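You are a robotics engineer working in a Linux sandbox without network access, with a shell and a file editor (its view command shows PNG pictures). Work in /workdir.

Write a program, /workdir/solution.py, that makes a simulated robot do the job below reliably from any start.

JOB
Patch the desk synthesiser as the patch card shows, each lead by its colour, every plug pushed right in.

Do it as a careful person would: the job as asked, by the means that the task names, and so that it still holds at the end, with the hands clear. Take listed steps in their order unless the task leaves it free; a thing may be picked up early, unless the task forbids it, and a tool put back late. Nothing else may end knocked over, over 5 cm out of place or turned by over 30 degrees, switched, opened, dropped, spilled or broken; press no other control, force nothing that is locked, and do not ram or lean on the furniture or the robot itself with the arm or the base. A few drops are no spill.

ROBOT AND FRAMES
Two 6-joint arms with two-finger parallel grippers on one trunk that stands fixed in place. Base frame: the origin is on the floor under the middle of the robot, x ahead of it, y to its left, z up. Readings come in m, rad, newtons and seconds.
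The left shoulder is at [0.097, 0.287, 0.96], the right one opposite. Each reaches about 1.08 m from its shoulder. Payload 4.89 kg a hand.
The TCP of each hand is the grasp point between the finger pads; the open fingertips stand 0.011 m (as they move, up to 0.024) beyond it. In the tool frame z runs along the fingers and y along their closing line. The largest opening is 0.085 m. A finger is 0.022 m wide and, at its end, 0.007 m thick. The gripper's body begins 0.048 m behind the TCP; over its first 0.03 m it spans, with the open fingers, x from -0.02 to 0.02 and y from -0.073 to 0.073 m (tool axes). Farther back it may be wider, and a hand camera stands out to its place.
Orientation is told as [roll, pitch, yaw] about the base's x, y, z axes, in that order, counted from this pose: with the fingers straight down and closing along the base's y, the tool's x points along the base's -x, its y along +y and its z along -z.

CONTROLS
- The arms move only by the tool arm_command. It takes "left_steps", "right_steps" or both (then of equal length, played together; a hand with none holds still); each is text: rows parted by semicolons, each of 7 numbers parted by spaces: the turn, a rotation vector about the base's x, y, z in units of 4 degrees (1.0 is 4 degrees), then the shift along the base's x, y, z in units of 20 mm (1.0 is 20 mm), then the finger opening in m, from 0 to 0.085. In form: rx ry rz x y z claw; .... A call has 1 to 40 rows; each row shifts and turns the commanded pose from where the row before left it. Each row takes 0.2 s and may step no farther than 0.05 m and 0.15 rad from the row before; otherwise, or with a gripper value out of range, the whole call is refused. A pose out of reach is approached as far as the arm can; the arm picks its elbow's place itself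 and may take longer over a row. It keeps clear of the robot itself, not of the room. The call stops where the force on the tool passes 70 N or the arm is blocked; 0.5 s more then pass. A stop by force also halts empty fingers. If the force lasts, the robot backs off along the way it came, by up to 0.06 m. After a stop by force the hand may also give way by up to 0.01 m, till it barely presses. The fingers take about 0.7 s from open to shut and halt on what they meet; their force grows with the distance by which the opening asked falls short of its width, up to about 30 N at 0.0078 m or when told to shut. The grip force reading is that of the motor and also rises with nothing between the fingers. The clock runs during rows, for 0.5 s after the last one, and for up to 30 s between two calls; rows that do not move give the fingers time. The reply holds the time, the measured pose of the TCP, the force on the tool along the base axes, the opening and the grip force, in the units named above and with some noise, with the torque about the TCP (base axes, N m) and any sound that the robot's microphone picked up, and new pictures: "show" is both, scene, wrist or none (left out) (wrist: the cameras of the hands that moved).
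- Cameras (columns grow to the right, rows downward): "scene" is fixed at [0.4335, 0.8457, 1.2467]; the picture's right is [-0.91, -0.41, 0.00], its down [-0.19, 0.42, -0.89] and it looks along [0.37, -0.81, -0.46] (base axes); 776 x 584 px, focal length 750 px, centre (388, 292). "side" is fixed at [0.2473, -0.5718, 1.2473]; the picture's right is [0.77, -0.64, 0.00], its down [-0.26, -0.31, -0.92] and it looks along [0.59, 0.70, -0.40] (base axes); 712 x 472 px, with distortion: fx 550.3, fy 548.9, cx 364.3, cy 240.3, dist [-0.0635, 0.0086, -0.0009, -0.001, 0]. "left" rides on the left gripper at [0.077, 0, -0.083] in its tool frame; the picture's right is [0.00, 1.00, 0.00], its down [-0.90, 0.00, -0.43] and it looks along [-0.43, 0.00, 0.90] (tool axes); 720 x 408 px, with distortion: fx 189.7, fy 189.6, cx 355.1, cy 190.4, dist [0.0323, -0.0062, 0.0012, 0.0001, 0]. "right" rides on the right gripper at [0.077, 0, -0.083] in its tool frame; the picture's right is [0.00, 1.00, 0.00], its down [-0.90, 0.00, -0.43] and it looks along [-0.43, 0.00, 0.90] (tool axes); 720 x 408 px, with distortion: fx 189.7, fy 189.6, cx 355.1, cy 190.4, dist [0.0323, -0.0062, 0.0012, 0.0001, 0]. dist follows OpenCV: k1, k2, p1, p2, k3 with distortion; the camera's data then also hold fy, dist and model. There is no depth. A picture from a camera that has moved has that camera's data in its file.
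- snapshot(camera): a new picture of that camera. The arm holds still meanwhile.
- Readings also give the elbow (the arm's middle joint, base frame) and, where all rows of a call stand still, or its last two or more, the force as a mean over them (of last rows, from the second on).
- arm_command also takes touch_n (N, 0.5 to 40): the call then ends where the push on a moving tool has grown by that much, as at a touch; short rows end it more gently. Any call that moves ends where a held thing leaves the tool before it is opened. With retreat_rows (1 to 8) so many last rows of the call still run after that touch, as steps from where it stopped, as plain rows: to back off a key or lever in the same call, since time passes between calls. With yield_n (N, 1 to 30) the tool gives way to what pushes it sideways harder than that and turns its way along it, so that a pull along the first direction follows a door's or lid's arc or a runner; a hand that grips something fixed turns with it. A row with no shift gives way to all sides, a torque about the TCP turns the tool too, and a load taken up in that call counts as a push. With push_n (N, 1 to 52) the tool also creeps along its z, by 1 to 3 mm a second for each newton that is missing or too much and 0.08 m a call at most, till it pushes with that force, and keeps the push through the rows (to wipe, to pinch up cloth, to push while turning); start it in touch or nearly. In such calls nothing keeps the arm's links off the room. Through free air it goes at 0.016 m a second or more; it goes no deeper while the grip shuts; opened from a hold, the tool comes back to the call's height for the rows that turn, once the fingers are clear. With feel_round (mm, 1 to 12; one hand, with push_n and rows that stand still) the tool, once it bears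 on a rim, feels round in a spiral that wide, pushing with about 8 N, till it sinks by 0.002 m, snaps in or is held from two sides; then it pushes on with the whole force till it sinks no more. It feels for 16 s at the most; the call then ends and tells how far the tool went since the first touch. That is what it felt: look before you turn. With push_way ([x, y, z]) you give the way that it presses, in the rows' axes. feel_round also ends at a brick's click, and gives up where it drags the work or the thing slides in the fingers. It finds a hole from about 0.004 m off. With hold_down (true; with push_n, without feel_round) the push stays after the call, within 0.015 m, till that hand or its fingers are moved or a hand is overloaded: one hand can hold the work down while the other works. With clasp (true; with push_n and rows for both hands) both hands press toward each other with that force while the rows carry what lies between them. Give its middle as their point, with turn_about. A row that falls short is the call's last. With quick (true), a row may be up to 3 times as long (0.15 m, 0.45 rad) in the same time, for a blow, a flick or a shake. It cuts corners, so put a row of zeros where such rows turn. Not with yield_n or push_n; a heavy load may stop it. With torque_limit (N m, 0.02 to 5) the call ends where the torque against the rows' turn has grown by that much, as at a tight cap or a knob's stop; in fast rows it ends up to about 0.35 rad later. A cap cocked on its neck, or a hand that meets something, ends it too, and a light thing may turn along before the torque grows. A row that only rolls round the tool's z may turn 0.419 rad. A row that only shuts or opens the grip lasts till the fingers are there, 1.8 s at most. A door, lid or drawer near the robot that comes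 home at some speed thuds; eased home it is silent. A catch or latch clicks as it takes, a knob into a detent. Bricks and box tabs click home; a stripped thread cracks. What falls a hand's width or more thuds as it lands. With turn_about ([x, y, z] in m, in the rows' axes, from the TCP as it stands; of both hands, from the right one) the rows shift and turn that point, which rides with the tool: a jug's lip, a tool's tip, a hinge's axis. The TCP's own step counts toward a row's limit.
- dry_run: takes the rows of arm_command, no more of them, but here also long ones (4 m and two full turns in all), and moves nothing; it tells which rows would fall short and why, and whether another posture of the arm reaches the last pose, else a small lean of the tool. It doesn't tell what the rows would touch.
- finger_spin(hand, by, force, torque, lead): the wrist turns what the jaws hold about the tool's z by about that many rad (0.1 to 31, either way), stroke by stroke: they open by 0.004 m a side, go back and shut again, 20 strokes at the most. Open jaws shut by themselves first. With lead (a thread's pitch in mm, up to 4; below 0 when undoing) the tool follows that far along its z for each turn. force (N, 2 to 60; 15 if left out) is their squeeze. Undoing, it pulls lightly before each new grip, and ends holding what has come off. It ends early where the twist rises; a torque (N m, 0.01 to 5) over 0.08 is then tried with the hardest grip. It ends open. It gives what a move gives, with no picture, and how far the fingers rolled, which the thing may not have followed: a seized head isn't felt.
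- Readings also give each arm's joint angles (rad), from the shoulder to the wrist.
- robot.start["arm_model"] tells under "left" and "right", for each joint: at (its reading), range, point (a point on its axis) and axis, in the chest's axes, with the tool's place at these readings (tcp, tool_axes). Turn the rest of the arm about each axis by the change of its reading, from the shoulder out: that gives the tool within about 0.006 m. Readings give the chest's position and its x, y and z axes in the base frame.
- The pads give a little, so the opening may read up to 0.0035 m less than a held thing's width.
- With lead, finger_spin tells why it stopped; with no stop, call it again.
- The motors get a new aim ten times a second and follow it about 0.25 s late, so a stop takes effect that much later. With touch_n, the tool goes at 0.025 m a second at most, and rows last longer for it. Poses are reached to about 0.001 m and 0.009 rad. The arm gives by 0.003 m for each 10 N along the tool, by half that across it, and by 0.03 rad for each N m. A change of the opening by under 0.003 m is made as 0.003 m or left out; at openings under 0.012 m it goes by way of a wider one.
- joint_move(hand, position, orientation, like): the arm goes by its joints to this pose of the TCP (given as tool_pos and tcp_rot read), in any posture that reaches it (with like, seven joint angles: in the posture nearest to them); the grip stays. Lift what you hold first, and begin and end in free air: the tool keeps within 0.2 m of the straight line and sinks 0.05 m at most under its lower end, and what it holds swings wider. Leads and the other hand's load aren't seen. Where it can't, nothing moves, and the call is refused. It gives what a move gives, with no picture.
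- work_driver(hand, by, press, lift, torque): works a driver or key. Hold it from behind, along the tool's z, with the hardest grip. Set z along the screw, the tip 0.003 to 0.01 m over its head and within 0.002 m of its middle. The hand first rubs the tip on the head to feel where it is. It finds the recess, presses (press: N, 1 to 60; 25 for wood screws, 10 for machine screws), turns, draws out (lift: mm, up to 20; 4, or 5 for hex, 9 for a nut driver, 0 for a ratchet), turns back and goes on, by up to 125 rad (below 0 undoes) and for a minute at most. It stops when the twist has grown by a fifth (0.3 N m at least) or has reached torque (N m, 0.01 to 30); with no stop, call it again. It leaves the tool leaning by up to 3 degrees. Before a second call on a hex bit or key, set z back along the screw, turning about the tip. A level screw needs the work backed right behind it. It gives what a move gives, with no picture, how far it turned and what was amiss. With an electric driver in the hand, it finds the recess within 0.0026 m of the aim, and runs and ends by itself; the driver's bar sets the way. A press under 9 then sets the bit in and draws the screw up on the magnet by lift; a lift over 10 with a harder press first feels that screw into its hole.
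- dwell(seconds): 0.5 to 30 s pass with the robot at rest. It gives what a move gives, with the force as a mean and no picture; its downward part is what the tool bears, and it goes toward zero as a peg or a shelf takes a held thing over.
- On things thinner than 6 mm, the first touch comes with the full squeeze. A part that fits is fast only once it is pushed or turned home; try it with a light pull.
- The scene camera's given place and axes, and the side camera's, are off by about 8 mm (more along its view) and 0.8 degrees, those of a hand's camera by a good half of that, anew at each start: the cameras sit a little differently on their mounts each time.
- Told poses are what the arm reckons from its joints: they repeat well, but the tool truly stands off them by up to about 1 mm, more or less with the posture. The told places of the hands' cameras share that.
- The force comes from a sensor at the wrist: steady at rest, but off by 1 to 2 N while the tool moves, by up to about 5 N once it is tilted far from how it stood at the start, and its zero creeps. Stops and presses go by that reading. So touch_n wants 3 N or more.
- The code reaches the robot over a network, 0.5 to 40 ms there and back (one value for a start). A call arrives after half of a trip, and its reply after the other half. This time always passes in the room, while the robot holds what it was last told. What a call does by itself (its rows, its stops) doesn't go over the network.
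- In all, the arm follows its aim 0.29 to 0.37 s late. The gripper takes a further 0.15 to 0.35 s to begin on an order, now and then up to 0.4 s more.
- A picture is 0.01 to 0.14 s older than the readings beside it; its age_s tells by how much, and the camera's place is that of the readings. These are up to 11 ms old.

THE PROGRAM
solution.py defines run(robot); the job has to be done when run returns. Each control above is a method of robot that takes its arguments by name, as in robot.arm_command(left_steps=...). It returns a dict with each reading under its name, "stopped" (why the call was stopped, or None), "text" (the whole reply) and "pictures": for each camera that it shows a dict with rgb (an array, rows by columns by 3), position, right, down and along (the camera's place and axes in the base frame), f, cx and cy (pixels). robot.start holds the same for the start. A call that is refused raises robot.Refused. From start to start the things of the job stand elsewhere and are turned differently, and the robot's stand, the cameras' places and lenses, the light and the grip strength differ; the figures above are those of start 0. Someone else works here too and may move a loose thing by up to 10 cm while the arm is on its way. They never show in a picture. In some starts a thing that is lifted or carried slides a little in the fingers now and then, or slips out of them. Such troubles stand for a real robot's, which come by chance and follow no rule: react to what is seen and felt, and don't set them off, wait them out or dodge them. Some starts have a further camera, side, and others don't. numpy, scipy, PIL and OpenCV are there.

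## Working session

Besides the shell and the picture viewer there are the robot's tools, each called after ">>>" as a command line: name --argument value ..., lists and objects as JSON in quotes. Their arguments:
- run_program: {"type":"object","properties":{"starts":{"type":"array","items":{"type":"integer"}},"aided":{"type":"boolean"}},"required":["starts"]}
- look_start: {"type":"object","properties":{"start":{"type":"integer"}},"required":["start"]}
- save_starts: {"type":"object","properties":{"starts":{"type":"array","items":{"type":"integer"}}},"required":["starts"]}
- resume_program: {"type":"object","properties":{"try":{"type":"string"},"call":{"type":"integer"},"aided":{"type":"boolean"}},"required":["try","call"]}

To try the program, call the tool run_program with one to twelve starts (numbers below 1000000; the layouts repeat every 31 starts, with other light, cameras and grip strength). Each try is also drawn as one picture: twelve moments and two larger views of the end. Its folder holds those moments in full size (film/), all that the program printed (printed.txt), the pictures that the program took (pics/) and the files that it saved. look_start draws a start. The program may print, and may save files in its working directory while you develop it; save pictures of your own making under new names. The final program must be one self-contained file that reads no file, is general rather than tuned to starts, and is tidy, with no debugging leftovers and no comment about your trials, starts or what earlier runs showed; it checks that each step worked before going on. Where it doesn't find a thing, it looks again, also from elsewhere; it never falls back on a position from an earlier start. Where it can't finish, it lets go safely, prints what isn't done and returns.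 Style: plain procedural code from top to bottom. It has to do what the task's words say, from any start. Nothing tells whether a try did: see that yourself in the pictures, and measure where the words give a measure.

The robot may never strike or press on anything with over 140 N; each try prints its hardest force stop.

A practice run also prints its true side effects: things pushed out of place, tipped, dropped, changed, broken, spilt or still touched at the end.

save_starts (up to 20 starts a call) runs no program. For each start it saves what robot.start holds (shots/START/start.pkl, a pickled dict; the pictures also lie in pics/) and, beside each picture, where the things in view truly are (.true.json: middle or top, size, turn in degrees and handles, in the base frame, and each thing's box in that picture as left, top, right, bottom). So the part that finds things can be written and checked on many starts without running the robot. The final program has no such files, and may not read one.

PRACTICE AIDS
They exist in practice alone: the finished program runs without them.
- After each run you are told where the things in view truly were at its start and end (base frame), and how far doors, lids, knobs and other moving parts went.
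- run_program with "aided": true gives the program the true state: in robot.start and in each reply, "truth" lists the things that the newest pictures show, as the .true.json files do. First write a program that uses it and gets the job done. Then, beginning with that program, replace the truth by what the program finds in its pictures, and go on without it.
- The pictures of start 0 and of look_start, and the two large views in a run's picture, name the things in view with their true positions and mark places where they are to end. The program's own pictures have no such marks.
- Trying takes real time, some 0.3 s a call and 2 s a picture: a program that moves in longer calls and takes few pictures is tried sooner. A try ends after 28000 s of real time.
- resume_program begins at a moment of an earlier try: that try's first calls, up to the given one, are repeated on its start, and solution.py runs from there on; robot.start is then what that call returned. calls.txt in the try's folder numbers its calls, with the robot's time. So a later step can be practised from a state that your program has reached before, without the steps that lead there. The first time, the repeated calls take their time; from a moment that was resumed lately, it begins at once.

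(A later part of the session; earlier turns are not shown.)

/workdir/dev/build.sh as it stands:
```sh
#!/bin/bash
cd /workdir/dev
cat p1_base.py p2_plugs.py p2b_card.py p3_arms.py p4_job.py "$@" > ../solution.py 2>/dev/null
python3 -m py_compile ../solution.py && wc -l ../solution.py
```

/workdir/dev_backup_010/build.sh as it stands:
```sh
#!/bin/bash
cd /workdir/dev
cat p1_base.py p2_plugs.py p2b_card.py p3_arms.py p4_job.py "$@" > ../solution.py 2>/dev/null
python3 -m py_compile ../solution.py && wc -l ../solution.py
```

```bash
cd /workdir/dev && cat p2_plugs.py p2b_card.py p3_arms.py && cat tr.py h3.py lv.py
```

```text
# ---------------------------------------------------------------- plugs and cables

def table_colour(view, panel):
    """The camera's colour cast, taken from the grey table before the panel."""
    spots = np.stack(np.meshgrid(np.linspace(-0.1, 0.1, 15), np.linspace(-0.17, -0.05, 10), [-JACK_HEIGHT]), -1)
    colour = np.nanmedian(sample(view['rgb'].astype(np.float32), project(view, on_panel(panel, spots[:, :, 0]))),
                          axis=(0, 1))
    return (colour / colour.mean()).astype(np.float32)


def colour_maps(view):
    """How much each pixel looks like each lead, like wood and like the table, from 0 to 1."""
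    rgb = cv2.GaussianBlur(view['rgb'].astype(np.float32), (0, 0), 0.6) / view['cast'] + 3
    nearest_open = ndimage.distance_transform_edt(view['open'] == 0, return_distances=False, return_indices=True)
    around = cv2.medianBlur(np.clip(rgb[tuple(nearest_open)], 1, 255).astype(np.uint8), 51).astype(np.float32)
    r, g, b = np.moveaxis(rgb / rgb.sum(axis=2, keepdims=True), 2, 0)
    r0, _, b0 = np.moveaxis(around / around.sum(axis=2, keepdims=True), 2, 0)
    light = rgb[..., 1] / around[..., 1]
    greener = (r0 - r) / np.maximum(g - 0.333, 0.005)
    whiter = (rgb[..., 2] - around[..., 2]) / np.maximum(1.55 * around[..., 1] - around[..., 2], 1)
    maps = {'red': ramp(g, 0.32, 0.225) * ramp(r - b, 0.03, 0.10),
            'yellow': ramp(g, 0.342, 0.388) * ramp(greener, 0.45, 0.2),
            'green': ramp(g, 0.345, 0.445) * ramp(greener, 0.1, 0.35),
            'blue': (ramp((b - r + r0 - b0) / np.maximum(0.25 + r0 - b0, 0.2), 0.12, 0.9)
                     * ramp(g, 0.355, 0.34) * np.maximum(ramp(light, 1.15, 1.0), ramp(b - r, 0.06, 0.12))),
            'white': ramp(whiter, 0.12, 0.9) * ramp(light, 1.03, 1.2) * ramp(b - r, 0.12, 0.06)}
    maps['lead'] = np.max([maps[colour] for colour in COLOURS], axis=0)
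    maps['wood'] = ramp(r - b, 0.07, 0.13) * (1 - maps['lead'])
    maps['table'] = ramp(r - b, 0.13, 0.07) * (1 - maps['lead'])
    return maps


def box_points(low, high, spacing):
    """Points spread over the faces of a box."""
    grid = np.stack(np.meshgrid(*[np.linspace(a, b, int(np.ceil((b - a) / spacing)) + 1)
                                  for a, b in zip(low, high)]), -1).reshape(-1, 3)
    return grid[(np.isclose(grid, low) | np.isclose(grid, high)).any(axis=1)]


def open_pixels(view, panel, taken):
    """1 where the picture shows neither the own gripper, nor the case, nor the plugs in the taken jacks."""
    mask = view['free'].copy()
    boxes = [(CASE_LOW - 0.003, CASE_HIGH + 0.003)]
    boxes += [(JACK_POINTS[jack] - [0.009, 0.040, 0.009], JACK_POINTS[jack] + [0.009, 0, 0.009]) for jack in taken]
    for low, high in boxes:
        pixels = project(view, on_panel(panel, box_points(low, high, 0.008)))
        pixels = pixels[pixels[:, 0] > -999]
        if len(pixels) > 2:
            cv2.fillConvexPoly(mask, cv2.convexHull(pixels.astype(np.int32)), 0)
    return mask.astype(np.float32)


def seen_at(view, name, points):
    """One of the view's maps at base-frame points; 0 where they are hidden."""
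    pixels = project(view, points)
    return sample(view['maps'][name], pixels, 0.0) * sample(view['open'], pixels, 0.0)


def plug_axes(plug):
    """Columns: toward the pin, to its left, up."""
    return turn('z', plug[3]) @ turn('y', -plug[4])


def level_grid(centre, yaw, ahead, across):
    """Points of a level plane, by rows along the heading and columns to its left."""
    return centre + ahead[:, None, None] * heading(yaw) + across[None, :, None] * heading(yaw + np.pi / 2)


def plug_stencil(yaw, cell):
    """A filter that answers to a barrel with a boot behind it and nothing before or beside it."""
    span = np.arange(-16, 17) * cell
    ahead = span[:, None] * np.cos(yaw) + span[None] * np.sin(yaw)
    aside = np.abs(span[None] * np.cos(yaw) - span[:, None] * np.sin(yaw))
    zones = [(1.0, (np.abs(ahead) < 0.012) & (aside < 0.0042)),
             (0.4, (ahead < -0.014) & (ahead > -0.023) & (aside < 0.0022)),
             (-0.8, (ahead > 0.017) & (ahead < 0.023) & (aside < 0.0045)),
             (-0.6, (np.abs(ahead) < 0.012) & (aside > 0.0085) & (aside < 0.0115))]
    return sum(weight * zone / zone.sum() for weight, zone in zones).astype(np.float32) / 1.4


def spot_plugs(view, colour, centre, span):
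    """Rough poses of this colour's plugs that lie within span of the centre, the likeliest first."""
    cell = 0.0015
    steps = np.arange(-span, span, cell)
    grid = level_grid(centre, 0.0, steps, steps)
    sight = grid - view['eye']
    plan = seen_at(view, colour, grid) * (-sight[..., 2] > 0.45 * np.linalg.norm(sight, axis=-1))
    yaws = np.arange(-np.pi, np.pi, np.pi / 18)
    answers = np.array([cv2.filter2D(plan.astype(np.float32), -1, plug_stencil(yaw, cell)) for yaw in yaws])
    best = answers.max(axis=0)
    peaks = np.argwhere((best == ndimage.maximum_filter(best, 7)) & (best > 0.4))
    plugs = []
    for row, column in sorted(peaks, key=lambda peak: -best[tuple(peak)])[:6]:
        if all(np.linalg.norm(grid[row, column] - other[:3]) > 0.010 for other in plugs):
            plugs.append(np.r_[grid[row, column], yaws[answers[:, row, column].argmax()], 0.0])
    return plugs


def outline_distance(view, plug, pixels):
    """Distance in pixels from the outline that the plug would have, below zero inside it."""
    angles = np.linspace(0, 2 * np.pi, 16, endpoint=False)
    distances = []
    for part in PLUG_PARTS:
        rings = np.vstack([np.stack([0 * angles + along, radius * np.cos(angles), radius * np.sin(angles)], -1)
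                           for along, radius in part])
        points = project(view, plug[:3] + rings @ plug_axes(plug).T)
        hull = points[cv2.convexHull(points.astype(np.float32), returnPoints=False)[:, 0]]
        edges = np.roll(hull, -1, axis=0) - hull
        normals = edges[:, ::-1] * [1, -1] / (np.linalg.norm(edges, axis=1, keepdims=True) + 1e-9)
        distances.append((pixels @ normals.T - (hull * normals).sum(axis=1)).max(axis=1))
    return np.min(distances, axis=0)


def plug_pixels(view, colour, plug):
    """The pixels on and round a plug that tell where it is, and their colour values."""
    middle = project(view, plug[:3])
    scale = view['f'] / np.linalg.norm(plug[:3] - view['eye'])
    steps = np.arange(-int(0.045 * scale), int(0.045 * scale) + 1)
    pixels = np.round(middle) + np.stack(np.meshgrid(steps, steps), -1).reshape(-1, 2)
    tail = project(view, plug[:3] + (BOOT_END + 0.002) * plug_axes(plug)[:, 0])
    values = sample(view['maps'][colour], pixels, 0.0)
    keep = (outline_distance(view, plug, pixels) < 2.5 + 0.002 * scale) & ((pixels - tail) @ (middle - tail) > 0)
    keep &= (sample(view['open'], pixels, 0.0) > 0.99) & (sample(view['maps']['lead'], pixels, 0.0) < values + 0.3)
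    return pixels[keep], values[keep]


def fit_plug(views, colour, plug, slack):
    """The plug's pose that best explains the views, and how well it does, from 0 to 1.

    The height and pitch keep to the given ones as far as the views do not tell more than slack (m, rad) allows.
    """
    def covers(pose, view, pixels):
        return 1 / (1 + np.exp(np.clip(outline_distance(view, pose, pixels) / 0.55, -30, 30)))

    def misfit(pose, seen):
        rows = [(pose[[2, 4]] - plug[[2, 4]]) / slack * 0.5]
        for view, pixels, values in seen:
            cover = covers(pose, view, pixels)
            rows.append(values - cover * np.clip(values @ cover / (cover @ cover + 1e-9), 0.6, 1.1))
        return np.concatenate(rows)

    pose = np.array(plug, float)
    for _ in range(2):
        seen = [(view, *plug_pixels(view, colour, pose)) for view in views]
        seen = [entry for entry in seen if len(entry[1]) > 60]
        if not seen:
            return pose, 0.0
        units = np.array([0.001, 0.001, 0.001, 0.05, 0.05])
        start = pose
        pose = start + units * least_squares(lambda change: misfit(start + units * (change - 1), seen), np.ones(5),
                                             diff_step=0.02, loss='soft_l1', f_scale=0.3, max_nfev=15).x - units
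    view, pixels, values = seen[-1]
    return pose, float(np.nan_to_num(np.corrcoef(covers(pose, view, pixels), values + 1e-6 * pixels[:, 0])[0, 1]))


# ---------------------------------------------------------------- the patch card

def card_points(across, up):
    """Points on the card, which leans back, from the middle of its lower edge."""
    across, up = np.meshgrid(across, up)
    return np.stack([across, up * np.sin(CARD_LEAN), up * np.cos(CARD_LEAN)], -1)


def card_pattern():
    """Spots of the card and of the table before it, with the shades that any text would leave there."""
    across, up = np.arange(-0.2035, 0.21, 0.011), CARD_ROWS[-1] + np.arange(-4, 19) * CARD_PITCH / 4
    in_field = np.any([(across > left) & (across < right) for left, right in CARD_FIELDS.values()], axis=0)
    in_row = np.abs(up[:, None] - CARD_ROWS).min(axis=1) < 0.005
    shade = 1.0 - 2.0 * (in_row[:, None] & in_field) - 1.5 * (up[:, None] < 0)
    return card_points(across, up).reshape(-1, 3), shade.ravel()


def lettering(name, width):
    """The name in bold capitals on a strip of this many millimetres' width, at a pixel to the millimetre."""
    cells = []
    for letter in name:
        cell = np.zeros((70, LETTER_WIDTHS.get(letter, 72)), np.float32)
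        if letter != ' ':
            ink = cv2.putText(np.zeros((100, 100), np.uint8), letter, (20, 70), cv2.FONT_HERSHEY_SIMPLEX, 2, 255, 8)
            left, top, wide, high = cv2.boundingRect(ink)
            edge = 2 if letter == 'T' else 6
            cell[:, edge:-edge] = cv2.resize(ink[top:top + high, left:left + wide], (cell.shape[1] - 2 * edge, 70))
        cells.append(cell)
    ink = np.hstack(cells)[:, 5:-3]
    ink = cv2.resize(ink, (width, round(width * 70 / ink.shape[1])), interpolation=cv2.INTER_AREA)
    return cv2.GaussianBlur(np.pad(ink, 2), (0, 0), 1.5)


def match_up(likeness, margin):
    """The column that goes with each row, each used once; None unless it is that row's clear best."""
    rows, columns = linear_sum_assignment(-likeness)
    runner_up = np.sort(likeness, axis=1)[:, -2]
    return list(columns) if np.all(likeness[rows, columns] > runner_up + margin) else None


def read_names(view, card, kind):
    """The jacks that the card names in its column of OUTs or of INs, from the top down, or None."""
    left, right = CARD_FIELDS[kind]
    jacks = [jack for jack, name in enumerate(JACKS) if name.endswith(kind)]
    likeness = np.zeros((len(CARD_ROWS), len(jacks)))
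    for row, height in enumerate(CARD_ROWS):
        strip = card_points(np.arange(left - 0.008, right + 0.008, 0.001), height - np.arange(-0.02, 0.02, 0.001))
        ink = -sample(grey(view), project(view, on_panel(card, strip)), 0.0)
        for column, jack in enumerate(jacks):
            likeness[row, column] = max(
                cv2.matchTemplate(ink, lettering(JACKS[jack], round(1000 * (right - left)) + more),
                                  cv2.TM_CCOEFF_NORMED).max() for more in (-2, 0, 2))
    columns = match_up(likeness, 0.08)
    return [jacks[column] for column in columns] if columns and likeness.max(axis=1).min() > 0.5 else None


def read_colours(view, card):
    """The colours of the leads drawn on the card, from the top down, or None."""
    def colour_at(across, up):
        spots = project(view, on_panel(card, card_points(across, up)))
        return np.median(sample(view['rgb'].astype(np.float32), spots, 1.0), axis=(0, 1))

    blocks = np.add.outer(CARD_PLUGS, [-0.005, 0.0, 0.005]).ravel()
    tints = np.array([colour_at(blocks, height - [0.006, 0.009]) / colour_at(blocks, height + [0.013, 0.016])
                      for height in CARD_ROWS])
    columns = match_up(-cdist(tints, TINTS), 0.1)
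    return [COLOURS[column] for column in columns] if columns else None


def card_in_view(view, guess):
    """The patch as a list of (colour, jack, jack), or None where this view does not show it clearly."""
    points, wanted = card_pattern()
    card, _ = search_panel([view], (points[::3], wanted[::3]), guess, (0.2, 0.27, 0.6), (0.008, 0.015, 0.1))
    for step in (0.004, 0.001):
        card, _ = search_panel([view], (points, wanted), card, np.array([4, 5, 36]) * step, np.array([1, 1, 6]) * step)
    columns = [read_colours(view, card), read_names(view, card, 'OUT'), read_names(view, card, 'IN')]
    return list(zip(*columns)) if all(columns) else None


# ---------------------------------------------------------------- the arms

def pose_of(job, hand):
    axes = Rotation.from_euler('xyz', job['now'][hand + '_tcp_rot']).as_matrix() @ TOOL_DOWN
    yaw, roll, pitch = Rotation.from_matrix(axes @ TOOL_DOWN).as_euler('ZXY')
    return np.r_[job['now'][hand + '_tool_pos'] + PINCH * axes[:, 2], yaw, -pitch, roll]


def shifted(pose, shift):
    return np.r_[pose[:3] + shift, pose[3:]]


def table_height(job):
    return job['panel'][2] - JACK_HEIGHT


def at_height(job, pose, height):
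    return np.r_[pose[:2], table_height(job) + height, pose[3:]]


def wrist_of(hand, pose):
    """The wrist's outer and inner joint, and the heading of the plane that the arm bends in."""
    fingers = aim(*pose[3:])[:, 2]
    outer = pose[:3] - (0.242 + PINCH) * fingers
    x, y, _ = outer - ARM_ROOT[hand]
    out = heading(np.arctan2(y, x) + SIDE[hand] * np.arcsin(0.127 / max(np.hypot(x, y), 0.2)))
    link = np.cross(fingers, np.cross(UP, out))
    return outer, outer - 0.1 * link * np.sign(link @ out) / np.linalg.norm(link), out


def in_reach(hand, pose):
    """Whether the arm gets there without stretching straight or winding up its wrist."""
    _, inner, out = wrist_of(hand, pose)
    stretch = inner - ARM_ROOT[hand]
    return np.hypot(stretch @ out, stretch[2]) < 0.80 and abs(pose[3]) < 2.4


def first_in_reach(hand, poses):
    return next((pose for pose in poses if in_reach(hand, pose)), poses[-1])


def hand_points(pose, opening):
    """Points round the fingers, the knuckles and the camera."""
    heights = np.arange(0.0, 0.17, 0.008)
    half = opening / 2
    across = np.interp(heights, [0.0, 0.012, 0.037, 0.05, 0.088, 0.10, 0.125],
                       [half + 0.007, half + 0.012, half + 0.014, half + 0.030, 0.066, 0.066, 0.045])
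    deep = np.interp(heights, [0.037, 0.045, 0.10, 0.12], [0.011, 0.02, 0.02, 0.04])
    points = [np.stack([x * deep, y * across, 0.003 - heights], -1) for x in (-1, 1) for y in np.linspace(-1, 1, 5)]
    camera = box_points(np.array([0.04, -0.045, -0.15]), np.array([0.105, 0.045, -0.085]), 0.025)
    return pose[:3] + np.vstack(points + [camera]) @ aim(*pose[3:]).T


def case_gap(job, points):
    """The least distance of the points from the synthesiser; below zero inside it."""
    local = from_panel(job['panel'], points)
    beyond = np.maximum(CASE_LOW - local, local - CASE_HIGH)
    return float(np.min(np.linalg.norm(np.maximum(beyond, 0), axis=-1) + np.minimum(beyond.max(axis=-1), 0)))


def hands_gap(poses):
    """The least distance between the two hands, wrists and forearms at these poses."""
    balls = []
    for hand, pose in poses.items():
        outer, inner, out = wrist_of(hand, pose)
        forearm = inner + SIDE[hand] * 0.127 * np.cross(UP, out)
        joints = [0.4 * pose[:3] + 0.6 * outer, outer, inner, forearm, forearm - 0.2 * out]
        arm = np.vstack([np.linspace(a, b, 5) for a, b in zip(joints, joints[1:])])
        fingers = hand_points(pose, OPENING)
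        balls.append((np.vstack([arm, fingers]), np.r_[np.full(len(arm), 0.06), np.zeros(len(fingers))]))
    (first, first_radii), (second, second_radii) = balls
    return (cdist(first, second) - first_radii[:, None] - second_radii).min()


def steps_along(stops, stride):
    """Poses from the first stop through the others, close enough together for one row each."""
    poses = [stops[0]]
    for start, end in zip(stops, stops[1:]):
        count = max(np.linalg.norm(end[:3] - start[:3]) / stride, np.linalg.norm(end[3:] - start[3:]) / 0.11, 1)
        poses += list(np.linspace(start, end, int(np.ceil(count)) + 1)[1:])
    return poses


def move(job, hand, stops, stride=0.04, rest=2, **options):
    """Take the hand through the stops. Returns why it was stopped on the way, or None."""
    poses = steps_along([pose_of(job, hand)] + list(stops), stride)
    axes = [aim(*pose[3:]) for pose in poses]
    tcps = [pose[:3] - PINCH * tool[:, 2] for pose, tool in zip(poses, axes)]
    rows = [np.r_[Rotation.from_matrix(axes[i + 1] @ axes[i].T).as_rotvec(degrees=True) / 4,
                  (tcps[i + 1] - tcps[i]) / 0.02] for i in range(len(poses) - 1)]
    return play(job, hand, rows + [np.zeros(6)] * rest, **options)


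def nudge(job, hand, shift, stride=0.001, rest=2, **options):
    """Shift the commanded pose, which lies ahead of the measured one while the hand presses."""
    count = max(int(np.ceil(np.linalg.norm(shift) / stride)), 1)
    return play(job, hand, [np.r_[0, 0, 0, shift / 0.02 / count]] * count + [np.zeros(6)] * rest, **options)


def listen(job, reply):
    """Note a plug snapping home or popping out."""
    sounds = ' '.join(line for line in reply['text'].splitlines() if 'heard' in line)
    job['heard'] |= {sound for sound in ('snap', 'pop') if sound in sounds}


def play(job, hand, rows, **options):
    for first in range(0, len(rows), 40):
        text = ';'.join(' '.join('%.5f' % value for value in np.r_[row, job['claw'][hand]])
                        for row in rows[first:first + 40])
        job['now'] = job['robot'].arm_command(**{hand + '_steps': text}, **options)
        listen(job, job['now'])
        if job['now']['stopped']:
            return job['now']['stopped']
    return None


def set_fingers(job, hand, opening):
    job['claw'][hand] = opening
    play(job, hand, [np.zeros(6)] * 3)


def holds_plug(job, hand):
    return 0.007 < job['now'][hand + '_grip_width'] < 0.0135


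def route_gap(job, stops, opening):
    return min(case_gap(job, hand_points(pose, opening)) for pose in steps_along(stops, 0.015))


def travel(job, hand, goal):
    """Take the empty hand to the goal: straight where that is well clear of everything, else over the top."""
    start = pose_of(job, hand)
    stops = [start, goal]
    ends = min(route_gap(job, [pose], job['claw'][hand]) for pose in stops)
    low = min(start[2], goal[2]) < table_height(job) + 0.065 and np.linalg.norm(goal[:2] - start[:2]) > 0.04
    if low or route_gap(job, stops, job['claw'][hand]) < min(0.02, ends - 0.001):
        for height in (0.075, 0.11, TRAVEL_HEIGHT):
            tops = [at_height(job, pose, max(height, pose[2] - table_height(job))) for pose in (start, goal)]
            stops = [start] + tops + [goal]
            if route_gap(job, tops, job['claw'][hand]) > 0.02:
                break
    return move(job, hand, stops[1:])


def park_pose(hand):
    return np.array([0.60, SIDE[hand] * 0.30, 1.02, -SIDE[hand] * 0.3, 0.45, 0.0])


def take_turn(job, hand):
    """Get the other hand out of the way before this one works."""
    other = OTHER[hand]
    if np.linalg.norm(pose_of(job, other)[:3] - park_pose(other)[:3]) > 0.02:
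        travel(job, other, park_pose(other))


def snapshot(job, hand):
    reply = job['robot'].snapshot(camera=hand)
    listen(job, reply)
    return reply['pictures'][hand]


def look(job, hand):
    """A new view from the hand, with all that is needed to read it."""
    view = mounted(snapshot(job, hand), job['mounts'][hand])
    view.update(free=free_pixels(view, pose_of(job, hand)[:3]), cast=job['casts'][hand])
    view['open'] = open_pixels(view, job['panel'], job['taken'])
    view['maps'] = colour_maps(view)
    return view
"""short summary of a run's trace"""
import re,sys
for run in sys.argv[1:]:
    print('==',run)
    line='';push=None
    for l in open(f'/workdir/runs/{run}/trace.txt'):
        m=re.search(r'> patch_jack (\w+ \d+) call (\d+) t (\S+) real (\d+)',l)
        if m:
            if line: print(line)
            line=f'{m.group(1)} c{m.group(2)} t{float(m.group(3)):.0f} r{m.group(4)}:'
        elif '> overview' in l: line+=' o'
        elif '< close_look None' in l: line+=' c?'
        elif '< choose_grips ()' in l: line+=' NOGRIP'
        elif '> pick' in l:
            v=[float(x) for x in re.findall(r'\[(.*?)\]',l)[1].split()]; line+=' P(y%.1f l%.2f r%.2f w%s)'%(v[3],v[4],v[5],re.search(r'\] (\S+) call',l).group(1)[3:5])
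        elif '< pick None' in l: line+='!'
        elif '> lay_down' in l: line+=' LD'
        elif '< update_panel None' in l: line+=' U?'
        elif '< hold_case False' in l: line+=' H?'
        elif '< plan_hands' in l: line+=' roll'+(l.split('(')[1][:5] if '(' in l else 'NONE')
        elif '> push_home' in l: push=[]
        elif '> push_from_behind' in l:
            if push is None: push=['']
            push.append('B')
        elif '> press_again' in l: print(line); line='again '+l.split()[2]
        elif '< press_again' in l: line+=' ['+' '.join(push or [])+'] '+l.split()[2]; push=None
        elif '< held_colour' in l: line+='' if line.startswith(l.split()[2]) else ' COLOUR:'+l.split()[2]
        elif '< push_home' in l: line+=' ['+' '.join(push[1:])+']'; push=None
        elif '< plug_in None' in l or '< plug_in False' in l: line+=' FAIL'
        elif re.search(r'< (measure_hold)',l): line+=' '+l.strip()[2:70]
        elif push is not None:
            m=re.search(r'\. \w \d+ P \[(.*?)\] \[(.*?)\] F \[(.*?)\] w (\S+)(.*)',l)
            if m:
                p=[float(x) for x in m.group(1).split()]; f=[float(x) for x in m.group(3).split(',')]
                push.append('%.1f:%.0f%s'%(p[1],(f[0]**2+f[1]**2)**.5,'S' if 'snap' in l else 'F' if 'it sank' in l or 'felt' in l else 'x' if 'stopped' in l else ''))
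        if 'heard' in l and 'snap' not in l: line+=' '+l[l.index('heard'):].strip()
        if 'stopped' in l and 'changed by as' not in l and 'it sank' not in l: line+=' STOP<'+l[l.index('stopped'):].strip()[11:90]+'>'
    print(line)
exec(open("lv.py").read())
def held_profile(job, hand, view, hold):
    pose = pose_of(job, hand)
    axes = plug_axes(np.r_[pose[:4], pose[4] - hold['lean']])
    along = np.arange(-0.008, 0.0241, 0.0005)
    spots = np.stack(np.meshgrid(along + hold['reach'] - TIP, [-0.003, 0.003], [hold['rise'] + 0.0046]), -1)[:, :, 0]
    rgb = sample(view['rgb'].astype(np.float32) / view['cast'], project(view, pose[:3] + spots @ axes.T)).mean(axis=0)
    steps = [np.linalg.norm(rgb[i - 5:i].mean(axis=0) - rgb[i:i + 5].mean(axis=0)) for i in range(5, len(along) - 4)]
    barrel = np.median(rgb[:24], axis=0)
    return along[5 + np.argmax(steps)] - SHOULDER, max(steps), barrel/barrel.sum(), barrel.mean(), axes, pose
for run in sys.argv[1:]:
  n=len(glob.glob(f'/workdir/runs/{run}/v*.pkl')); idx={i:nm for i,nm,_ in index(run)}
  for i in range(n):
    e=load(run,i)
    if e['tag'].endswith('plug_in/update_panel'):
        job=dict(e['job'],now=e['now']); h=e['hand']
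        v=mounted(e['pic'],job['mounts'][h]); v['cast']=job['casts'][h]
        hold={'reach':0.030,'rise':-0.0008,'lean':0.21}
        off,st,ch,br,axes,pose=held_profile(job,h,v,hold)
        tp=true_plugs(e,idx[i][0]); tr=''
        if tp:
            t=min(tp,key=lambda t:np.linalg.norm(t['centre']-pose[:3])); tr=((t['centre']-pose[:3])@axes*1000).round(1),t['tilt'],round(90-np.degrees(pose[4]-0.21))
        print(i,idx[i],h[0],'%.1f %.0f'%(off*1000,st),ch.round(2),'%.0f'%br,tr)
"""helpers to read logged runs"""
import pickle,re,glob,sys
exec(''.join(open('/workdir/dev/'+f).read() for f in ('p1_base.py','p2_plugs.py','p2b_card.py','p3_arms.py','p4_job.py')))
from sheet import sheet
np.set_printoptions(precision=4,suppress=True,linewidth=200)
def load(run,i): return pickle.load(open(f'/workdir/runs/{run}/v{i:03d}.pkl','rb'))
def view_of(e):
    job=dict(e['job'],now=e['now']); h=e['hand']
    v=mounted(e['pic'],job['mounts'][h]); v.update(free=free_pixels(v,pose_of(job,h)[:3]),cast=job['casts'][h])
    v['open']=open_pixels(v,job['panel'],job['taken']); v['maps']=colour_maps(v); return job,v
def up(e,crop=None):
    im=e['pic']['rgb'][::-1,::-1,::-1]
    return (im[crop[0]:crop[1],crop[2]:crop[3]] if crop else im).copy()
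def index(run):
    out=[];name=None;n=0;stack=''
    for l in open(f'/workdir/runs/{run}/trace.txt'):
        m=re.search(r'> patch_jack (\w+) (\d+)',l)
        if m: name=(m.group(1),int(m.group(2))); n=0
        if '> pick' in l: n+=1
        m=re.search(r'# view (\d+)',l)
        if m: out.append((int(m.group(1)),name,n))
    return out
def true_plugs(e,colour): return [t for t in e['truth'] or [] if t['name']==colour+' patch plug']
```

```bash
cd /workdir/dev; ./build.sh log_tail.py; nproc; ls /workdir
```

```text
1332 ../solution.py
2
__pycache__
dev
dev_backup_010
pics
runs
shots
solution.py
start0
view
```

>>> run_program --starts '[85,90,65,75,79,91]' --aided true

```text
start 85: the program ran to its end; ended at 759 s after 390 calls; force stops 0; side effects: none; picture: runs/013_start85/film.png
truly, at the start (base frame, m): yellow patch lead middle [0.78, 0.308, 0.747]; yellow patch plug middle [0.91, 0.328, 0.75], turned -88.0 degrees; yellow patch plug middle [0.911, 0.297, 0.75], turned -88.0 degrees; green patch lead middle [0.754, -0.338, 0.747]; green patch plug middle [0.879, -0.299, 0.75], turned -79.0 degrees; green patch plug middle [0.885, -0.329, 0.75], turned -79.0 degrees; red patch lead middle [0.778, 0.37, 0.747]; red patch plug middle [0.908, 0.39, 0.75], turned -88.0 degrees; red patch plug middle [0.909, 0.359, 0.75], turned -88.0 degrees; blue patch lead middle [0.782, 0.247, 0.747]; blue patch plug middle [0.912, 0.266, 0.75], turned -88.0 degrees; blue patch plug middle [0.913, 0.235, 0.75], turned -88.0 degrees; white patch lead middle [0.738, -0.255, 0.747]; white patch plug middle [0.864, -0.216, 0.75], turned -79.0 degrees; white patch plug middle [0.87, -0.247, 0.75], turned -79.0 degrees
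truly, at the end (base frame, m): yellow patch lead middle [0.705, -0.024, 0.759]; yellow patch plug middle [0.796, 0.06, 0.78], turned -64.0 degrees; yellow patch plug middle [0.831, -0.013, 0.78], turned -64.0 degrees; green patch lead middle [0.709, -0.014, 0.763]; green patch plug middle [0.773, 0.108, 0.78], turned -64.0 degrees; green patch plug middle [0.843, -0.037, 0.78], turned -65.0 degrees; red patch lead middle [0.744, -0.054, 0.765]; red patch plug middle [0.785, 0.084, 0.78], turned -64.0 degrees; red patch plug middle [0.878, -0.11, 0.78], turned -65.0 degrees; blue patch lead middle [0.766, -0.093, 0.766]; blue patch plug middle [0.808, 0.035, 0.78], turned -64.0 degrees; blue patch plug middle [0.89, -0.135, 0.78], turned 115.0 degrees; white patch lead middle [0.724, -0.068, 0.757]; white patch plug middle [0.819, 0.01, 0.78], turned -64.0 degrees; white patch plug middle [0.854, -0.062, 0.78], turned -65.0 degrees; right lead tray middle [0.772, -0.292, 0.745], turned -79.0 degrees
fails 1 real 1687

start 90: the program ran to its end; ended at 741 s after 384 calls; force stops 0; side effects: none; picture: runs/013_start90/film.png
truly, at the start (base frame, m): yellow patch lead middle [0.806, 0.317, 0.747]; yellow patch plug middle [0.935, 0.34, 0.75], turned -87.0 degrees; yellow patch plug middle [0.937, 0.309, 0.75], turned -87.0 degrees; green patch lead middle [0.739, -0.33, 0.747]; green patch plug middle [0.87, -0.322, 0.75], turned -93.0 degrees; green patch plug middle [0.868, -0.353, 0.75], turned -93.0 degrees; red patch lead middle [0.802, 0.379, 0.747]; red patch plug middle [0.931, 0.402, 0.75], turned -87.0 degrees; red patch plug middle [0.933, 0.371, 0.75], turned -87.0 degrees; blue patch lead middle [0.81, 0.255, 0.747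]; blue patch plug middle [0.939, 0.278, 0.75], turned -87.0 degrees; blue patch plug middle [0.941, 0.248, 0.75], turned -87.0 degrees; white patch lead middle [0.744, -0.246, 0.747]; white patch plug middle [0.875, -0.239, 0.75], turned -93.0 degrees; white patch plug middle [0.873, -0.27, 0.75], turned -93.0 degrees; left lead tray middle [0.832, 0.318, 0.745], turned -87.0 degrees
truly, at the end (base frame, m): yellow patch lead middle [0.756, 0.13, 0.758]; yellow patch plug middle [0.883, 0.12, 0.78], turned -114.0 degrees; yellow patch plug middle [0.85, 0.046, 0.78], turned -114.0 degrees; green patch lead middle [0.773, 0.109, 0.77]; green patch plug middle [0.904, 0.17, 0.78], turned 67.0 degrees; green patch plug middle [0.839, 0.022, 0.78], turned -114.0 degrees; red patch lead middle [0.757, 0.091, 0.777]; red patch plug middle [0.893, 0.146, 0.78], turned -114.0 degrees; red patch plug middle [0.806, -0.052, 0.78], turned -114.0 degrees; blue patch lead middle [0.745, 0.049, 0.758]; blue patch plug middle [0.872, 0.096, 0.78], turned -113.0 degrees; blue patch plug middle [0.796, -0.077, 0.78], turned -114.0 degrees; white patch lead middle [0.741, 0.089, 0.758]; white patch plug middle [0.861, 0.071, 0.78], turned -115.0 degrees; white patch plug middle [0.828, -0.003, 0.78], turned -114.0 degrees; right lead tray middle [0.768, -0.29, 0.745], turned -93.0 degrees
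fails 1 real 1706

start 65: the program ran to its end; ended at 699 s after 366 calls; force stops 0; side effects: none; picture: runs/013_start65/film.png
truly, at the start (base frame, m): yellow patch lead middle [0.731, 0.318, 0.747]; yellow patch plug middle [0.861, 0.336, 0.75], turned -89.0 degrees; yellow patch plug middle [0.861, 0.305, 0.75], turned -89.0 degrees; green patch lead middle [0.755, -0.319, 0.747]; green patch plug middle [0.886, -0.31, 0.75], turned -93.0 degrees; green patch plug middle [0.884, -0.341, 0.75], turned -93.0 degrees; red patch lead middle [0.73, 0.38, 0.747]; red patch plug middle [0.86, 0.398, 0.75], turned -89.0 degrees; red patch plug middle [0.86, 0.367, 0.75], turned -89.0 degrees; blue patch lead middle [0.732, 0.256, 0.747]; blue patch plug middle [0.862, 0.274, 0.75], turned -89.0 degrees; blue patch plug middle [0.862, 0.243, 0.75], turned -89.0 degrees; white patch lead middle [0.758, -0.235, 0.747]; white patch plug middle [0.889, -0.226, 0.75], turned -93.0 degrees; white patch plug middle [0.888, -0.257, 0.75], turned -93.0 degrees; left lead tray middle [0.757, 0.318, 0.745], turned -89.0 degrees
truly, at the end (base frame, m): yellow patch lead middle [0.715, 0.005, 0.758]; yellow patch plug middle [0.819, 0.084, 0.78], turned -76.0 degrees; yellow patch plug middle [0.836, 0.005, 0.78], turned -77.0 degrees; green patch lead middle [0.717, 0.031, 0.766]; green patch plug middle [0.806, 0.137, 0.78], turned 104.0 degrees; green patch plug middle [0.843, -0.021, 0.78], turned -77.0 degrees; red patch lead middle [0.741, -0.017, 0.765]; red patch plug middle [0.813, 0.111, 0.78], turned -76.0 degrees; red patch plug middle [0.863, -0.099, 0.78], turned 106.0 degrees; blue patch lead middle [0.75, -0.059, 0.758];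 blue patch plug middle [0.825, 0.058, 0.78], turned -76.0 degrees; blue patch plug middle [0.869, -0.126, 0.78], turned -77.0 degrees; white patch lead middle [0.723, -0.036, 0.759]; white patch plug middle [0.83, 0.032, 0.78], turned 106.0 degrees; white patch plug middle [0.85, -0.047, 0.78], turned -77.0 degrees; left lead tray middle [0.757, 0.318, 0.745], turned -89.0 degrees
fails 0 real 1620

start 75: the program ran to its end; ended at 797 s after 405 calls; force stops 0; side effects: none; picture: runs/013_start75/film.png
truly, at the start (base frame, m): yellow patch lead middle [0.792, 0.238, 0.747]; yellow patch plug middle [0.923, 0.235, 0.75], turned -98.0 degrees; yellow patch plug middle [0.919, 0.204, 0.75], turned -98.0 degrees; green patch lead middle [0.822, -0.453, 0.747]; green patch plug middle [0.948, -0.414, 0.75], turned -79.0 degrees; green patch plug middle [0.953, -0.444, 0.75], turned -79.0 degrees; red patch lead middle [0.8, 0.299, 0.747]; red patch plug middle [0.931, 0.297, 0.75], turned -98.0 degrees; red patch plug middle [0.927, 0.266, 0.75], turned -98.0 degrees; blue patch lead middle [0.783, 0.177, 0.747]; blue patch plug middle [0.914, 0.174, 0.75], turned -98.0 degrees; blue patch plug middle [0.91, 0.143, 0.75], turned -98.0 degrees; white patch lead middle [0.807, -0.37, 0.747]; white patch plug middle [0.932, -0.331, 0.75], turned -79.0 degrees; white patch plug middle [0.938, -0.362, 0.75], turned -79.0 degrees; left lead tray middle [0.818, 0.234, 0.745], turned -98.0 degrees
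truly, at the end (base frame, m): yellow patch lead middle [0.725, -0.013, 0.767]; yellow patch plug middle [0.851, 0.024, 0.78], turned -94.0 degrees; yellow patch plug middle [0.845, -0.057, 0.78], turned 85.0 degrees; green patch lead middle [0.736, 0.002, 0.77]; green patch plug middle [0.855, 0.077, 0.78], turned -95.0 degrees; green patch plug middle [0.843, -0.084, 0.78], turned -95.0 degrees; red patch lead middle [0.746, -0.048, 0.778]; red patch plug middle [0.853, 0.051, 0.78], turned -94.0 degrees; red patch plug middle [0.837, -0.165, 0.78], turned 86.0 degrees; blue patch lead middle [0.743, -0.086, 0.759]; blue patch plug middle [0.848, -0.003, 0.78], turned -94.0 degrees; blue patch plug middle [0.835, -0.192, 0.78], turned -95.0 degrees; white patch lead middle [0.723, -0.061, 0.764]; white patch plug middle [0.847, -0.03, 0.78], turned -95.0 degrees; white patch plug middle [0.841, -0.111, 0.78], turned -95.0 degrees; left lead tray middle [0.818, 0.234, 0.745], turned -98.0 degrees
fails 1 real 1829

start 79: the program ran to its end; ended at 817 s after 468 calls; force stops 0; side effects: none; picture: runs/013_start79/film.png
truly, at the start (base frame, m): yellow patch lead middle [0.763, 0.279, 0.747]; yellow patch plug middle [0.894, 0.276, 0.75], turned -98.0 degrees; yellow patch plug middle [0.89, 0.245, 0.75], turned -98.0 degrees; green patch lead middle [0.745, -0.404, 0.747]; green patch plug middle [0.872, -0.371, 0.75], turned -82.0 degrees; green patch plug middle [0.876, -0.402, 0.75], turned -82.0 degrees; red patch lead middle [0.772, 0.341, 0.747]; red patch plug middle [0.903, 0.338, 0.75], turned -98.0 degrees; red patch plug middle [0.898, 0.307, 0.75], turned -98.0 degrees; blue patch lead middle [0.754, 0.218, 0.747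]; blue patch plug middle [0.885, 0.215, 0.75], turned -98.0 degrees; blue patch plug middle [0.881, 0.184, 0.75], turned -98.0 degrees; white patch lead middle [0.733, -0.321, 0.747]; white patch plug middle [0.86, -0.288, 0.75], turned -82.0 degrees; white patch plug middle [0.864, -0.318, 0.75], turned -82.0 degrees; white player clock key middle [0.445, 0.71, 0.786], slid to -0.0 (shut 0.0, open 0.003)
truly, at the end (base frame, m): yellow patch lead middle [0.73, 0.032, 0.761]; yellow patch plug middle [0.857, 0.051, 0.78], turned -99.0 degrees; yellow patch plug middle [0.842, -0.029, 0.78], turned 79.0 degrees; green patch lead middle [0.74, 0.039, 0.77]; green patch plug middle [0.866, 0.104, 0.78], turned -100.0 degrees; green patch plug middle [0.839, -0.056, 0.78], turned -100.0 degrees; red patch lead middle [0.748, -0.01, 0.77]; red patch plug middle [0.862, 0.077, 0.78], turned -99.0 degrees; red patch plug middle [0.825, -0.135, 0.78], turned -100.0 degrees; blue patch lead middle [0.74, -0.05, 0.759]; blue patch plug middle [0.853, 0.024, 0.78], turned -99.0 degrees; blue patch plug middle [0.821, -0.162, 0.78], turned -100.0 degrees; white patch lead middle [0.727, -0.01, 0.756]; white patch plug middle [0.848, -0.002, 0.78], turned -99.0 degrees; white patch plug middle [0.834, -0.082, 0.78], turned -100.0 degrees; right lead tray middle [0.765, -0.359, 0.745], turned -82.0 degrees
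truly, parts that move: white player clock key slides from 0 (shut) to 3 (open) mm: -0 at the start, -0 to -0 on the way, -0 at the end
Not done: the green lead is not pushed home in OSC IN.
fails 0 real 1817

start 91: the program ran to its end; ended at 716 s after 380 calls; force stops 0; side effects: none; picture: runs/013_start91/film.png
truly, at the start (base frame, m): yellow patch lead middle [0.785, 0.203, 0.747]; yellow patch plug middle [0.914, 0.226, 0.75], turned -87.0 degrees; yellow patch plug middle [0.916, 0.195, 0.75], turned -87.0 degrees; green patch lead middle [0.734, -0.42, 0.747]; green patch plug middle [0.863, -0.4, 0.75], turned -88.0 degrees; green patch plug middle [0.865, -0.431, 0.75], turned -88.0 degrees; red patch lead middle [0.782, 0.265, 0.747]; red patch plug middle [0.911, 0.288, 0.75], turned -87.0 degrees; red patch plug middle [0.912, 0.256, 0.75], turned -87.0 degrees; blue patch lead middle [0.788, 0.141, 0.747]; blue patch plug middle [0.918, 0.164, 0.75], turned -87.0 degrees; blue patch plug middle [0.919, 0.133, 0.75], turned -87.0 degrees; white patch lead middle [0.73, -0.336, 0.747]; white patch plug middle [0.86, -0.316, 0.75], turned -88.0 degrees; white patch plug middle [0.861, -0.347, 0.75], turned -88.0 degrees
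truly, at the end (base frame, m): yellow patch lead middle [0.678, -0.077, 0.762]; yellow patch plug middle [0.786, -0.024, 0.78], turned -78.0 degrees; yellow patch plug middle [0.802, -0.103, 0.78], turned -77.0 degrees; green patch lead middle [0.684, -0.079, 0.768]; green patch plug middle [0.775, 0.029, 0.78], turned 103.0 degrees; green patch plug middle [0.808, -0.13, 0.78], turned -78.0 degrees; red patch lead middle [0.703, -0.123, 0.771]; red patch plug middle [0.779, 0.002, 0.78], turned -78.0 degrees; red patch plug middle [0.824, -0.209, 0.78], turned 102.0 degrees; blue patch lead middle [0.708, -0.161, 0.766]; blue patch plug middle [0.791, -0.051, 0.78], turned -78.0 degrees; blue patch plug middle [0.83, -0.235, 0.78], turned -78.0 degrees; white patch lead middle [0.686, -0.133, 0.756]; white patch plug middle [0.797, -0.077, 0.78], turned -78.0 degrees; white patch plug middle [0.813, -0.156, 0.78], turned -78.0 degrees; right lead tray middle [0.758, -0.378, 0.745], turned -88.0 degrees
fails 0 real 1654
```

```bash
cd /workdir/dev && python3 tr.py 013_start85 013_start90 013_start65 013_start75 013_start79 013_start91
```

```text
== 013_start85
 o o
blue 3 c28 t44 r60: o P(y0.0 l0.21 r0.00 w24) roll-0.00 [-23.4:2x -22.0:9 -20.0:21 -18.8:25 -15.0:19S -15.0:10]
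blue 10 c59 t105 r185: o P(y0.6 l0.03 r-0.28 w18) LD o P(y0.6 l0.21 r0.00 w24) rollNONE FAIL LD o P(y-0.3 l0.21 r0.00 w24) roll0.000 [-30.2:3x -22.8:3F -22.8:2 -20.8:15 -15.6:18S -15.6:6]
white 7 c127 t239 r460: o P(y0.2 l0.21 r0.00 w24) roll0.000 [-21.1:5 -16.1:7S -16.0:3]
white 4 c155 t291 r578: o P(y-0.2 l0.21 r0.00 w24) roll0.000 [-21.3:5 -19.2:15 -15.4:16S -15.4:5]
yellow 2 c184 t346 r705: o P(y0.0 l0.21 r0.00 w24) roll-0.00 [-24.7:5x -23.4:8 -21.5:18 -19.3:26 -14.7:20S -14.1:6]
yellow 5 c216 t411 r852: o P(y0.8 l0.21 r0.00 w24) roll-0.10 [-22.9:4 -20.2:14 -15.7:15S -15.6:6]
green 6 c245 t472 r1004: o P(y0.2 l0.21 r0.00 w24) roll0.000 [-22.4:6 -18.5:14 -15.9:15S -15.8:2]
green 0 c275 t531 r1141: o P(y-0.7 l0.21 r0.00 w24) roll0.000 [-22.5:7 -18.6:13 -15.8:14S -15.8:5]
red 1 c304 t589 r1290: o P(y0.0 l0.03 r0.28 w18) LD o P(y0.1 l0.21 r0.00 w24) roll-0.00 [-24.3:2x -22.7:9 -20.6:20 -16.1:18S -16.1:9]
red 9 c350 t678 r1489: o P(y1.1 l0.21 r0.00 w24) roll-0.60 [-24.1:5 -20.5:11 -15.6:14S -15.6:7]
== 013_start90
 o o
blue 3 c28 t43 r53: o P(y0.1 l0.21 r0.00 w24) roll-0.00 [-22.7:8 -20.1:19 -16.2:18S -16.2:5]
blue 10 c57 t98 r167: o P(y0.1 l0.03 r-0.28 w18) LD o P(y0.4 l0.21 r0.00 w24) roll-0.00 [-22.9:3x -21.0:17 -16.5:19S -16.5:6]
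white 7 c101 t179 r328: o P(y-0.1 l0.21 r0.00 w24) roll0.000 [-23.1:5 -20.1:11 -15.5:13S -15.5:8]
white 4 c131 t240 r464: o P(y-0.7 l0.21 r0.00 w24) roll0.100 [-22.8:4 -21.5:16 -15.1:15S -15.0:6]
yellow 2 c160 t300 r607: o P(y0.1 l0.21 r0.00 w24) roll-0.00 [-23.0:7 -17.5:10S -17.4:3]
yellow 5 c189 t358 r730: o P(y0.3 l0.21 r0.00 w24) roll-0.00 [-23.2:8 -18.9:15 -16.7:19S -16.7:5]
green 6 c218 t413 r868: o P(y-0.1 l0.21 r0.00 w24) roll0.100 [-22.1:7 -18.4:11 -15.8:16S -15.9:7]
green 0 c248 t475 r1020: o P(y-1.2 l0.21 r0.00 w24) rollNONE FAIL LD o P(y0.9 l0.21 r0.00 w24) roll-0.00 [-28.5:1x -17.0:3S -17.0:4 -16.9:2]
red 1 c299 t582 r1311: o P(y0.1 l0.03 r0.28 w18) LD o P(y0.1 l0.21 r0.00 w24) roll-0.00 [-23.6:2x -21.5:11 -17.2:15S -17.2:4]
red 9 c343 t664 r1495: o P(y0.6 l0.21 r0.00 w24) roll-0.00 [-23.7:1x -21.6:10 -17.5:18 -15.7:18S -15.7:8] U?
== 013_start65
 o o
blue 3 c28 t42 r53: o P(y0.0 l0.21 r0.00 w24) roll-0.00 [-22.5:6 -20.2:17 -15.6:17S -15.6:9]
blue 10 c57 t98 r178: o P(y0.6 l0.03 r-0.28 w18) LD o P(y0.8 l0.21 r0.00 w24) roll-0.50 [-24.4:5x -21.6:12 -18.5:20 -15.0:16S -14.8:8]
white 7 c102 t185 r354: o P(y-0.0 l0.21 r0.00 w24) roll0.000 [-23.1:6 -20.3:17 -15.9:18S -15.9:6]
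white 4 c132 t242 r484: o P(y-0.2 l0.21 r0.00 w24) roll0.000 [-23.6:4x -21.1:9 -18.5:21 -15.3:15S -15.2:6]
yellow 2 c162 t299 r631: o P(y0.0 l0.21 r0.00 w24) roll-0.00 [-24.1:3x -22.5:11 -20.0:21 -16.1:18S -16.0:9]
yellow 5 c193 t360 r777: o P(y0.7 l0.21 r0.00 w24) roll-0.00 [-22.8:8 -18.2:13S -18.2:6]
green 6 c221 t418 r919: o P(y-0.0 l0.21 r0.00 w24) roll0.000 [-22.2:6 -17.3:11S -17.3:4]
green 0 c250 t475 r1055: o P(y-0.5 l0.21 r0.00 w24) roll0.000 [-24.3:2x -22.3:10 -20.1:21 -15.9:19S -15.9:5]
red 1 c280 t534 r1217: o P(y0.0 l0.03 r0.28 w18) LD o P(y0.1 l0.21 r0.00 w24) roll-0.10 [-23.2:5x -22.2:9 -20.1:21 -15.4:19S -15.4:7]
red 9 c326 t621 r1420: o P(y0.7 l0.21 r0.00 w24) roll-0.30 [-23.7:6 -20.2:15 -15.8:18S -15.7:8] U?
== 013_start75
 o o
blue 3 c28 t44 r58: o P(y-0.1 l0.21 r0.00 w24) roll-0.00 [-23.5:5 -19.9:14 -16.0:15S -15.9:5]
blue 10 c57 t102 r182: o P(y0.2 l0.03 r-0.40 w18) LD o P(y0.4 l0.21 r0.00 w24) roll-0.30 [-23.6:2x -21.5:11 -16.9:16S -16.9:3]
white 7 c101 t185 r351: o P(y0.2 l0.21 r0.00 w24) roll0.000 [-22.9:6 -20.1:18 -15.8:17S -15.8:5]
white 4 c131 t248 r492: o c? P(y-0.4 l0.21 r0.00 w24) roll0.000 [-21.5:3 -17.2:8 -14.5:11S -14.5:3]
yellow 2 c160 t308 r639: o P(y-0.1 l0.21 r0.00 w24) roll-0.00 [-22.1:2x -19.6:12 -16.0:15S -16.0:6]
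yellow 5 c190 t369 r780: o P(y0.3 l0.21 r0.00 w24) roll-0.00 [-22.8:6 -20.6:17 -15.8:18S -15.7:6]
green 6 c219 t427 r926: o P(y0.2 l0.21 r0.00 w24) roll0.000 [-22.7:4 -19.7:12 -15.5:15S -15.4:4]
green 0 c249 t492 r1083: o P(y-1.0 l0.21 r0.00 w24) roll0.400 [-22.3:5 -18.0:11 -15.5:18S -15.6:6]
red 1 c278 t555 r1251: o P(y-0.1 l0.03 r0.28 w18) LD o P(y0.0 l0.03 r-0.28 w18) LD o P(y0.1 l0.21 r0.00 w24) roll-0.00 [-22.3:4 -18.9:12 -14.3:12S -14.3:4]
red 9 c338 t668 r1497: o P(y0.4 l0.21 r0.00 w24) U? FAIL LD o P(y-0.7 l0.21 r0.00 w24) roll0.000 [-22.5:5 -19.2:14 -15.5:14S -15.5:5]
== 013_start79
 o o
blue 3 c28 t43 r59: o P(y-0.1 l0.21 r0.00 w24) roll-0.00 [-22.9:5 -20.2:15 -15.5:16S -15.5:5]
blue 10 c57 t97 r174: o P(y0.4 l0.03 r-0.28 w18) LD o P(y0.6 l0.21 r0.00 w24) roll-0.10 [-21.6:5 -19.3:16 -15.0:14S -15.0:4]
white 7 c101 t178 r345: o P(y0.1 l0.21 r0.00 w24) roll0.000 [-26.5:3x -23.1:5 -19.7:12 -15.3:13S -15.2:4]
white 4 c132 t239 r481: o P(y-0.6 l0.21 r0.00 w24) roll0.000 [-22.8:3x -21.6:12 -19.0:24 -19.0:27 -15.1:18S -15.1:7]
yellow 2 c163 t299 r634: o P(y-0.1 l0.21 r0.00 w24) roll-0.00 [-22.6:2x -21.3:15 -16.9:21S -17.0:6]
yellow 5 c193 t356 r764: o P(y0.3 l0.21 r0.00 w24) roll-0.00 [-22.8:7 -18.4:10S -18.4:3]
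green 6 c221 t410 r893: o P(y0.2 l0.21 r0.00 w24) roll0.100 [-23.0:6 -20.2:17 -15.8:13S -15.8:7]
green 0 c251 t470 r1044: o P(y-1.0 l0.21 r0.00 w24) roll0.500 [-23.9:2x -22.0:8 -20.0:20 -15.6:17S -15.5:6]
red 1 c281 t532 r1222: o P(y-0.1 l0.03 r0.28 w18) LD o P(y0.0 l0.21 r0.00 w24) roll-0.00 [-22.6:6 -18.6:11 -14.5:12S -14.4:3]
red 9 c326 t615 r1420: o P(y0.6 l0.21 r0.00 w24) roll-0.00 [-28.9:0x -21.7:2F -21.5:2 -18.4:12 -16.4:15S -16.3:5]
green 0 c366 t688 r1627: o o o NOGRIP o NOGRIP o NOGRIP o NOGRIP o NOGRIP o NOGRIP o NOGRIP o c? o o NOGRIP U?
green 0 c418 t753 r1729: o NOGRIP o c? o o NOGRIP o NOGRIP o NOGRIP o NOGRIP o NOGRIP o NOGRIP o NOGRIP
== 013_start91
 o o
white 7 c28 t42 r56: o P(y0.0 l0.21 r0.00 w24) roll0.000 [-23.0:4 -19.4:13 -15.1:13S -15.1:4]
white 4 c58 t101 r175: o P(y-0.2 l0.03 r0.28 w18) LD o P(y-0.5 l0.21 r0.00 w24) roll0.000 [-24.0:3x -20.8:12 -16.5:16 -15.0:17S -15.0:6]
blue 3 c103 t182 r341: o P(y0.1 l0.21 r0.00 w24) roll-0.00 [-22.9:4 -19.9:13 -15.7:14S -15.8:8]
blue 10 c133 t241 r478: o P(y0.1 l0.03 r-0.28 w18) LD o P(y0.4 l0.21 r0.00 w24) roll-0.40 [-24.7:2x -21.9:8 -19.9:20 -15.3:18S -15.3:9]
yellow 2 c178 t324 r669: o P(y0.0 l0.21 r0.00 w24) roll-0.00 [-25.5:3x -23.0:9 -20.6:22 -16.5:21S -16.4:7]
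yellow 5 c208 t383 r813: o P(y0.5 l0.21 r0.00 w24) roll-0.00 [-23.0:6 -20.3:15 -16.3:16S -16.2:7]
green 6 c237 t442 r959: o P(y0.0 l0.21 r0.00 w24) roll0.000 [-22.8:4 -20.2:15 -16.0:15S -16.0:4]
green 0 c267 t500 r1102: o P(y-0.5 l0.21 r0.00 w24) roll0.000 [-22.4:7 -18.1:13 -16.1:16S -16.1:4]
red 1 c296 t556 r1266: o P(y0.1 l0.03 r0.28 w18) LD o P(y0.1 l0.21 r0.00 w24) roll-0.00 [-22.5:5 -17.5:8S -17.4:4]
red 9 c340 t639 r1458: o P(y0.8 l0.21 r0.00 w24) roll-0.30 [-24.5:8 -20.2:14 -15.6:16S -15.7:6]
```

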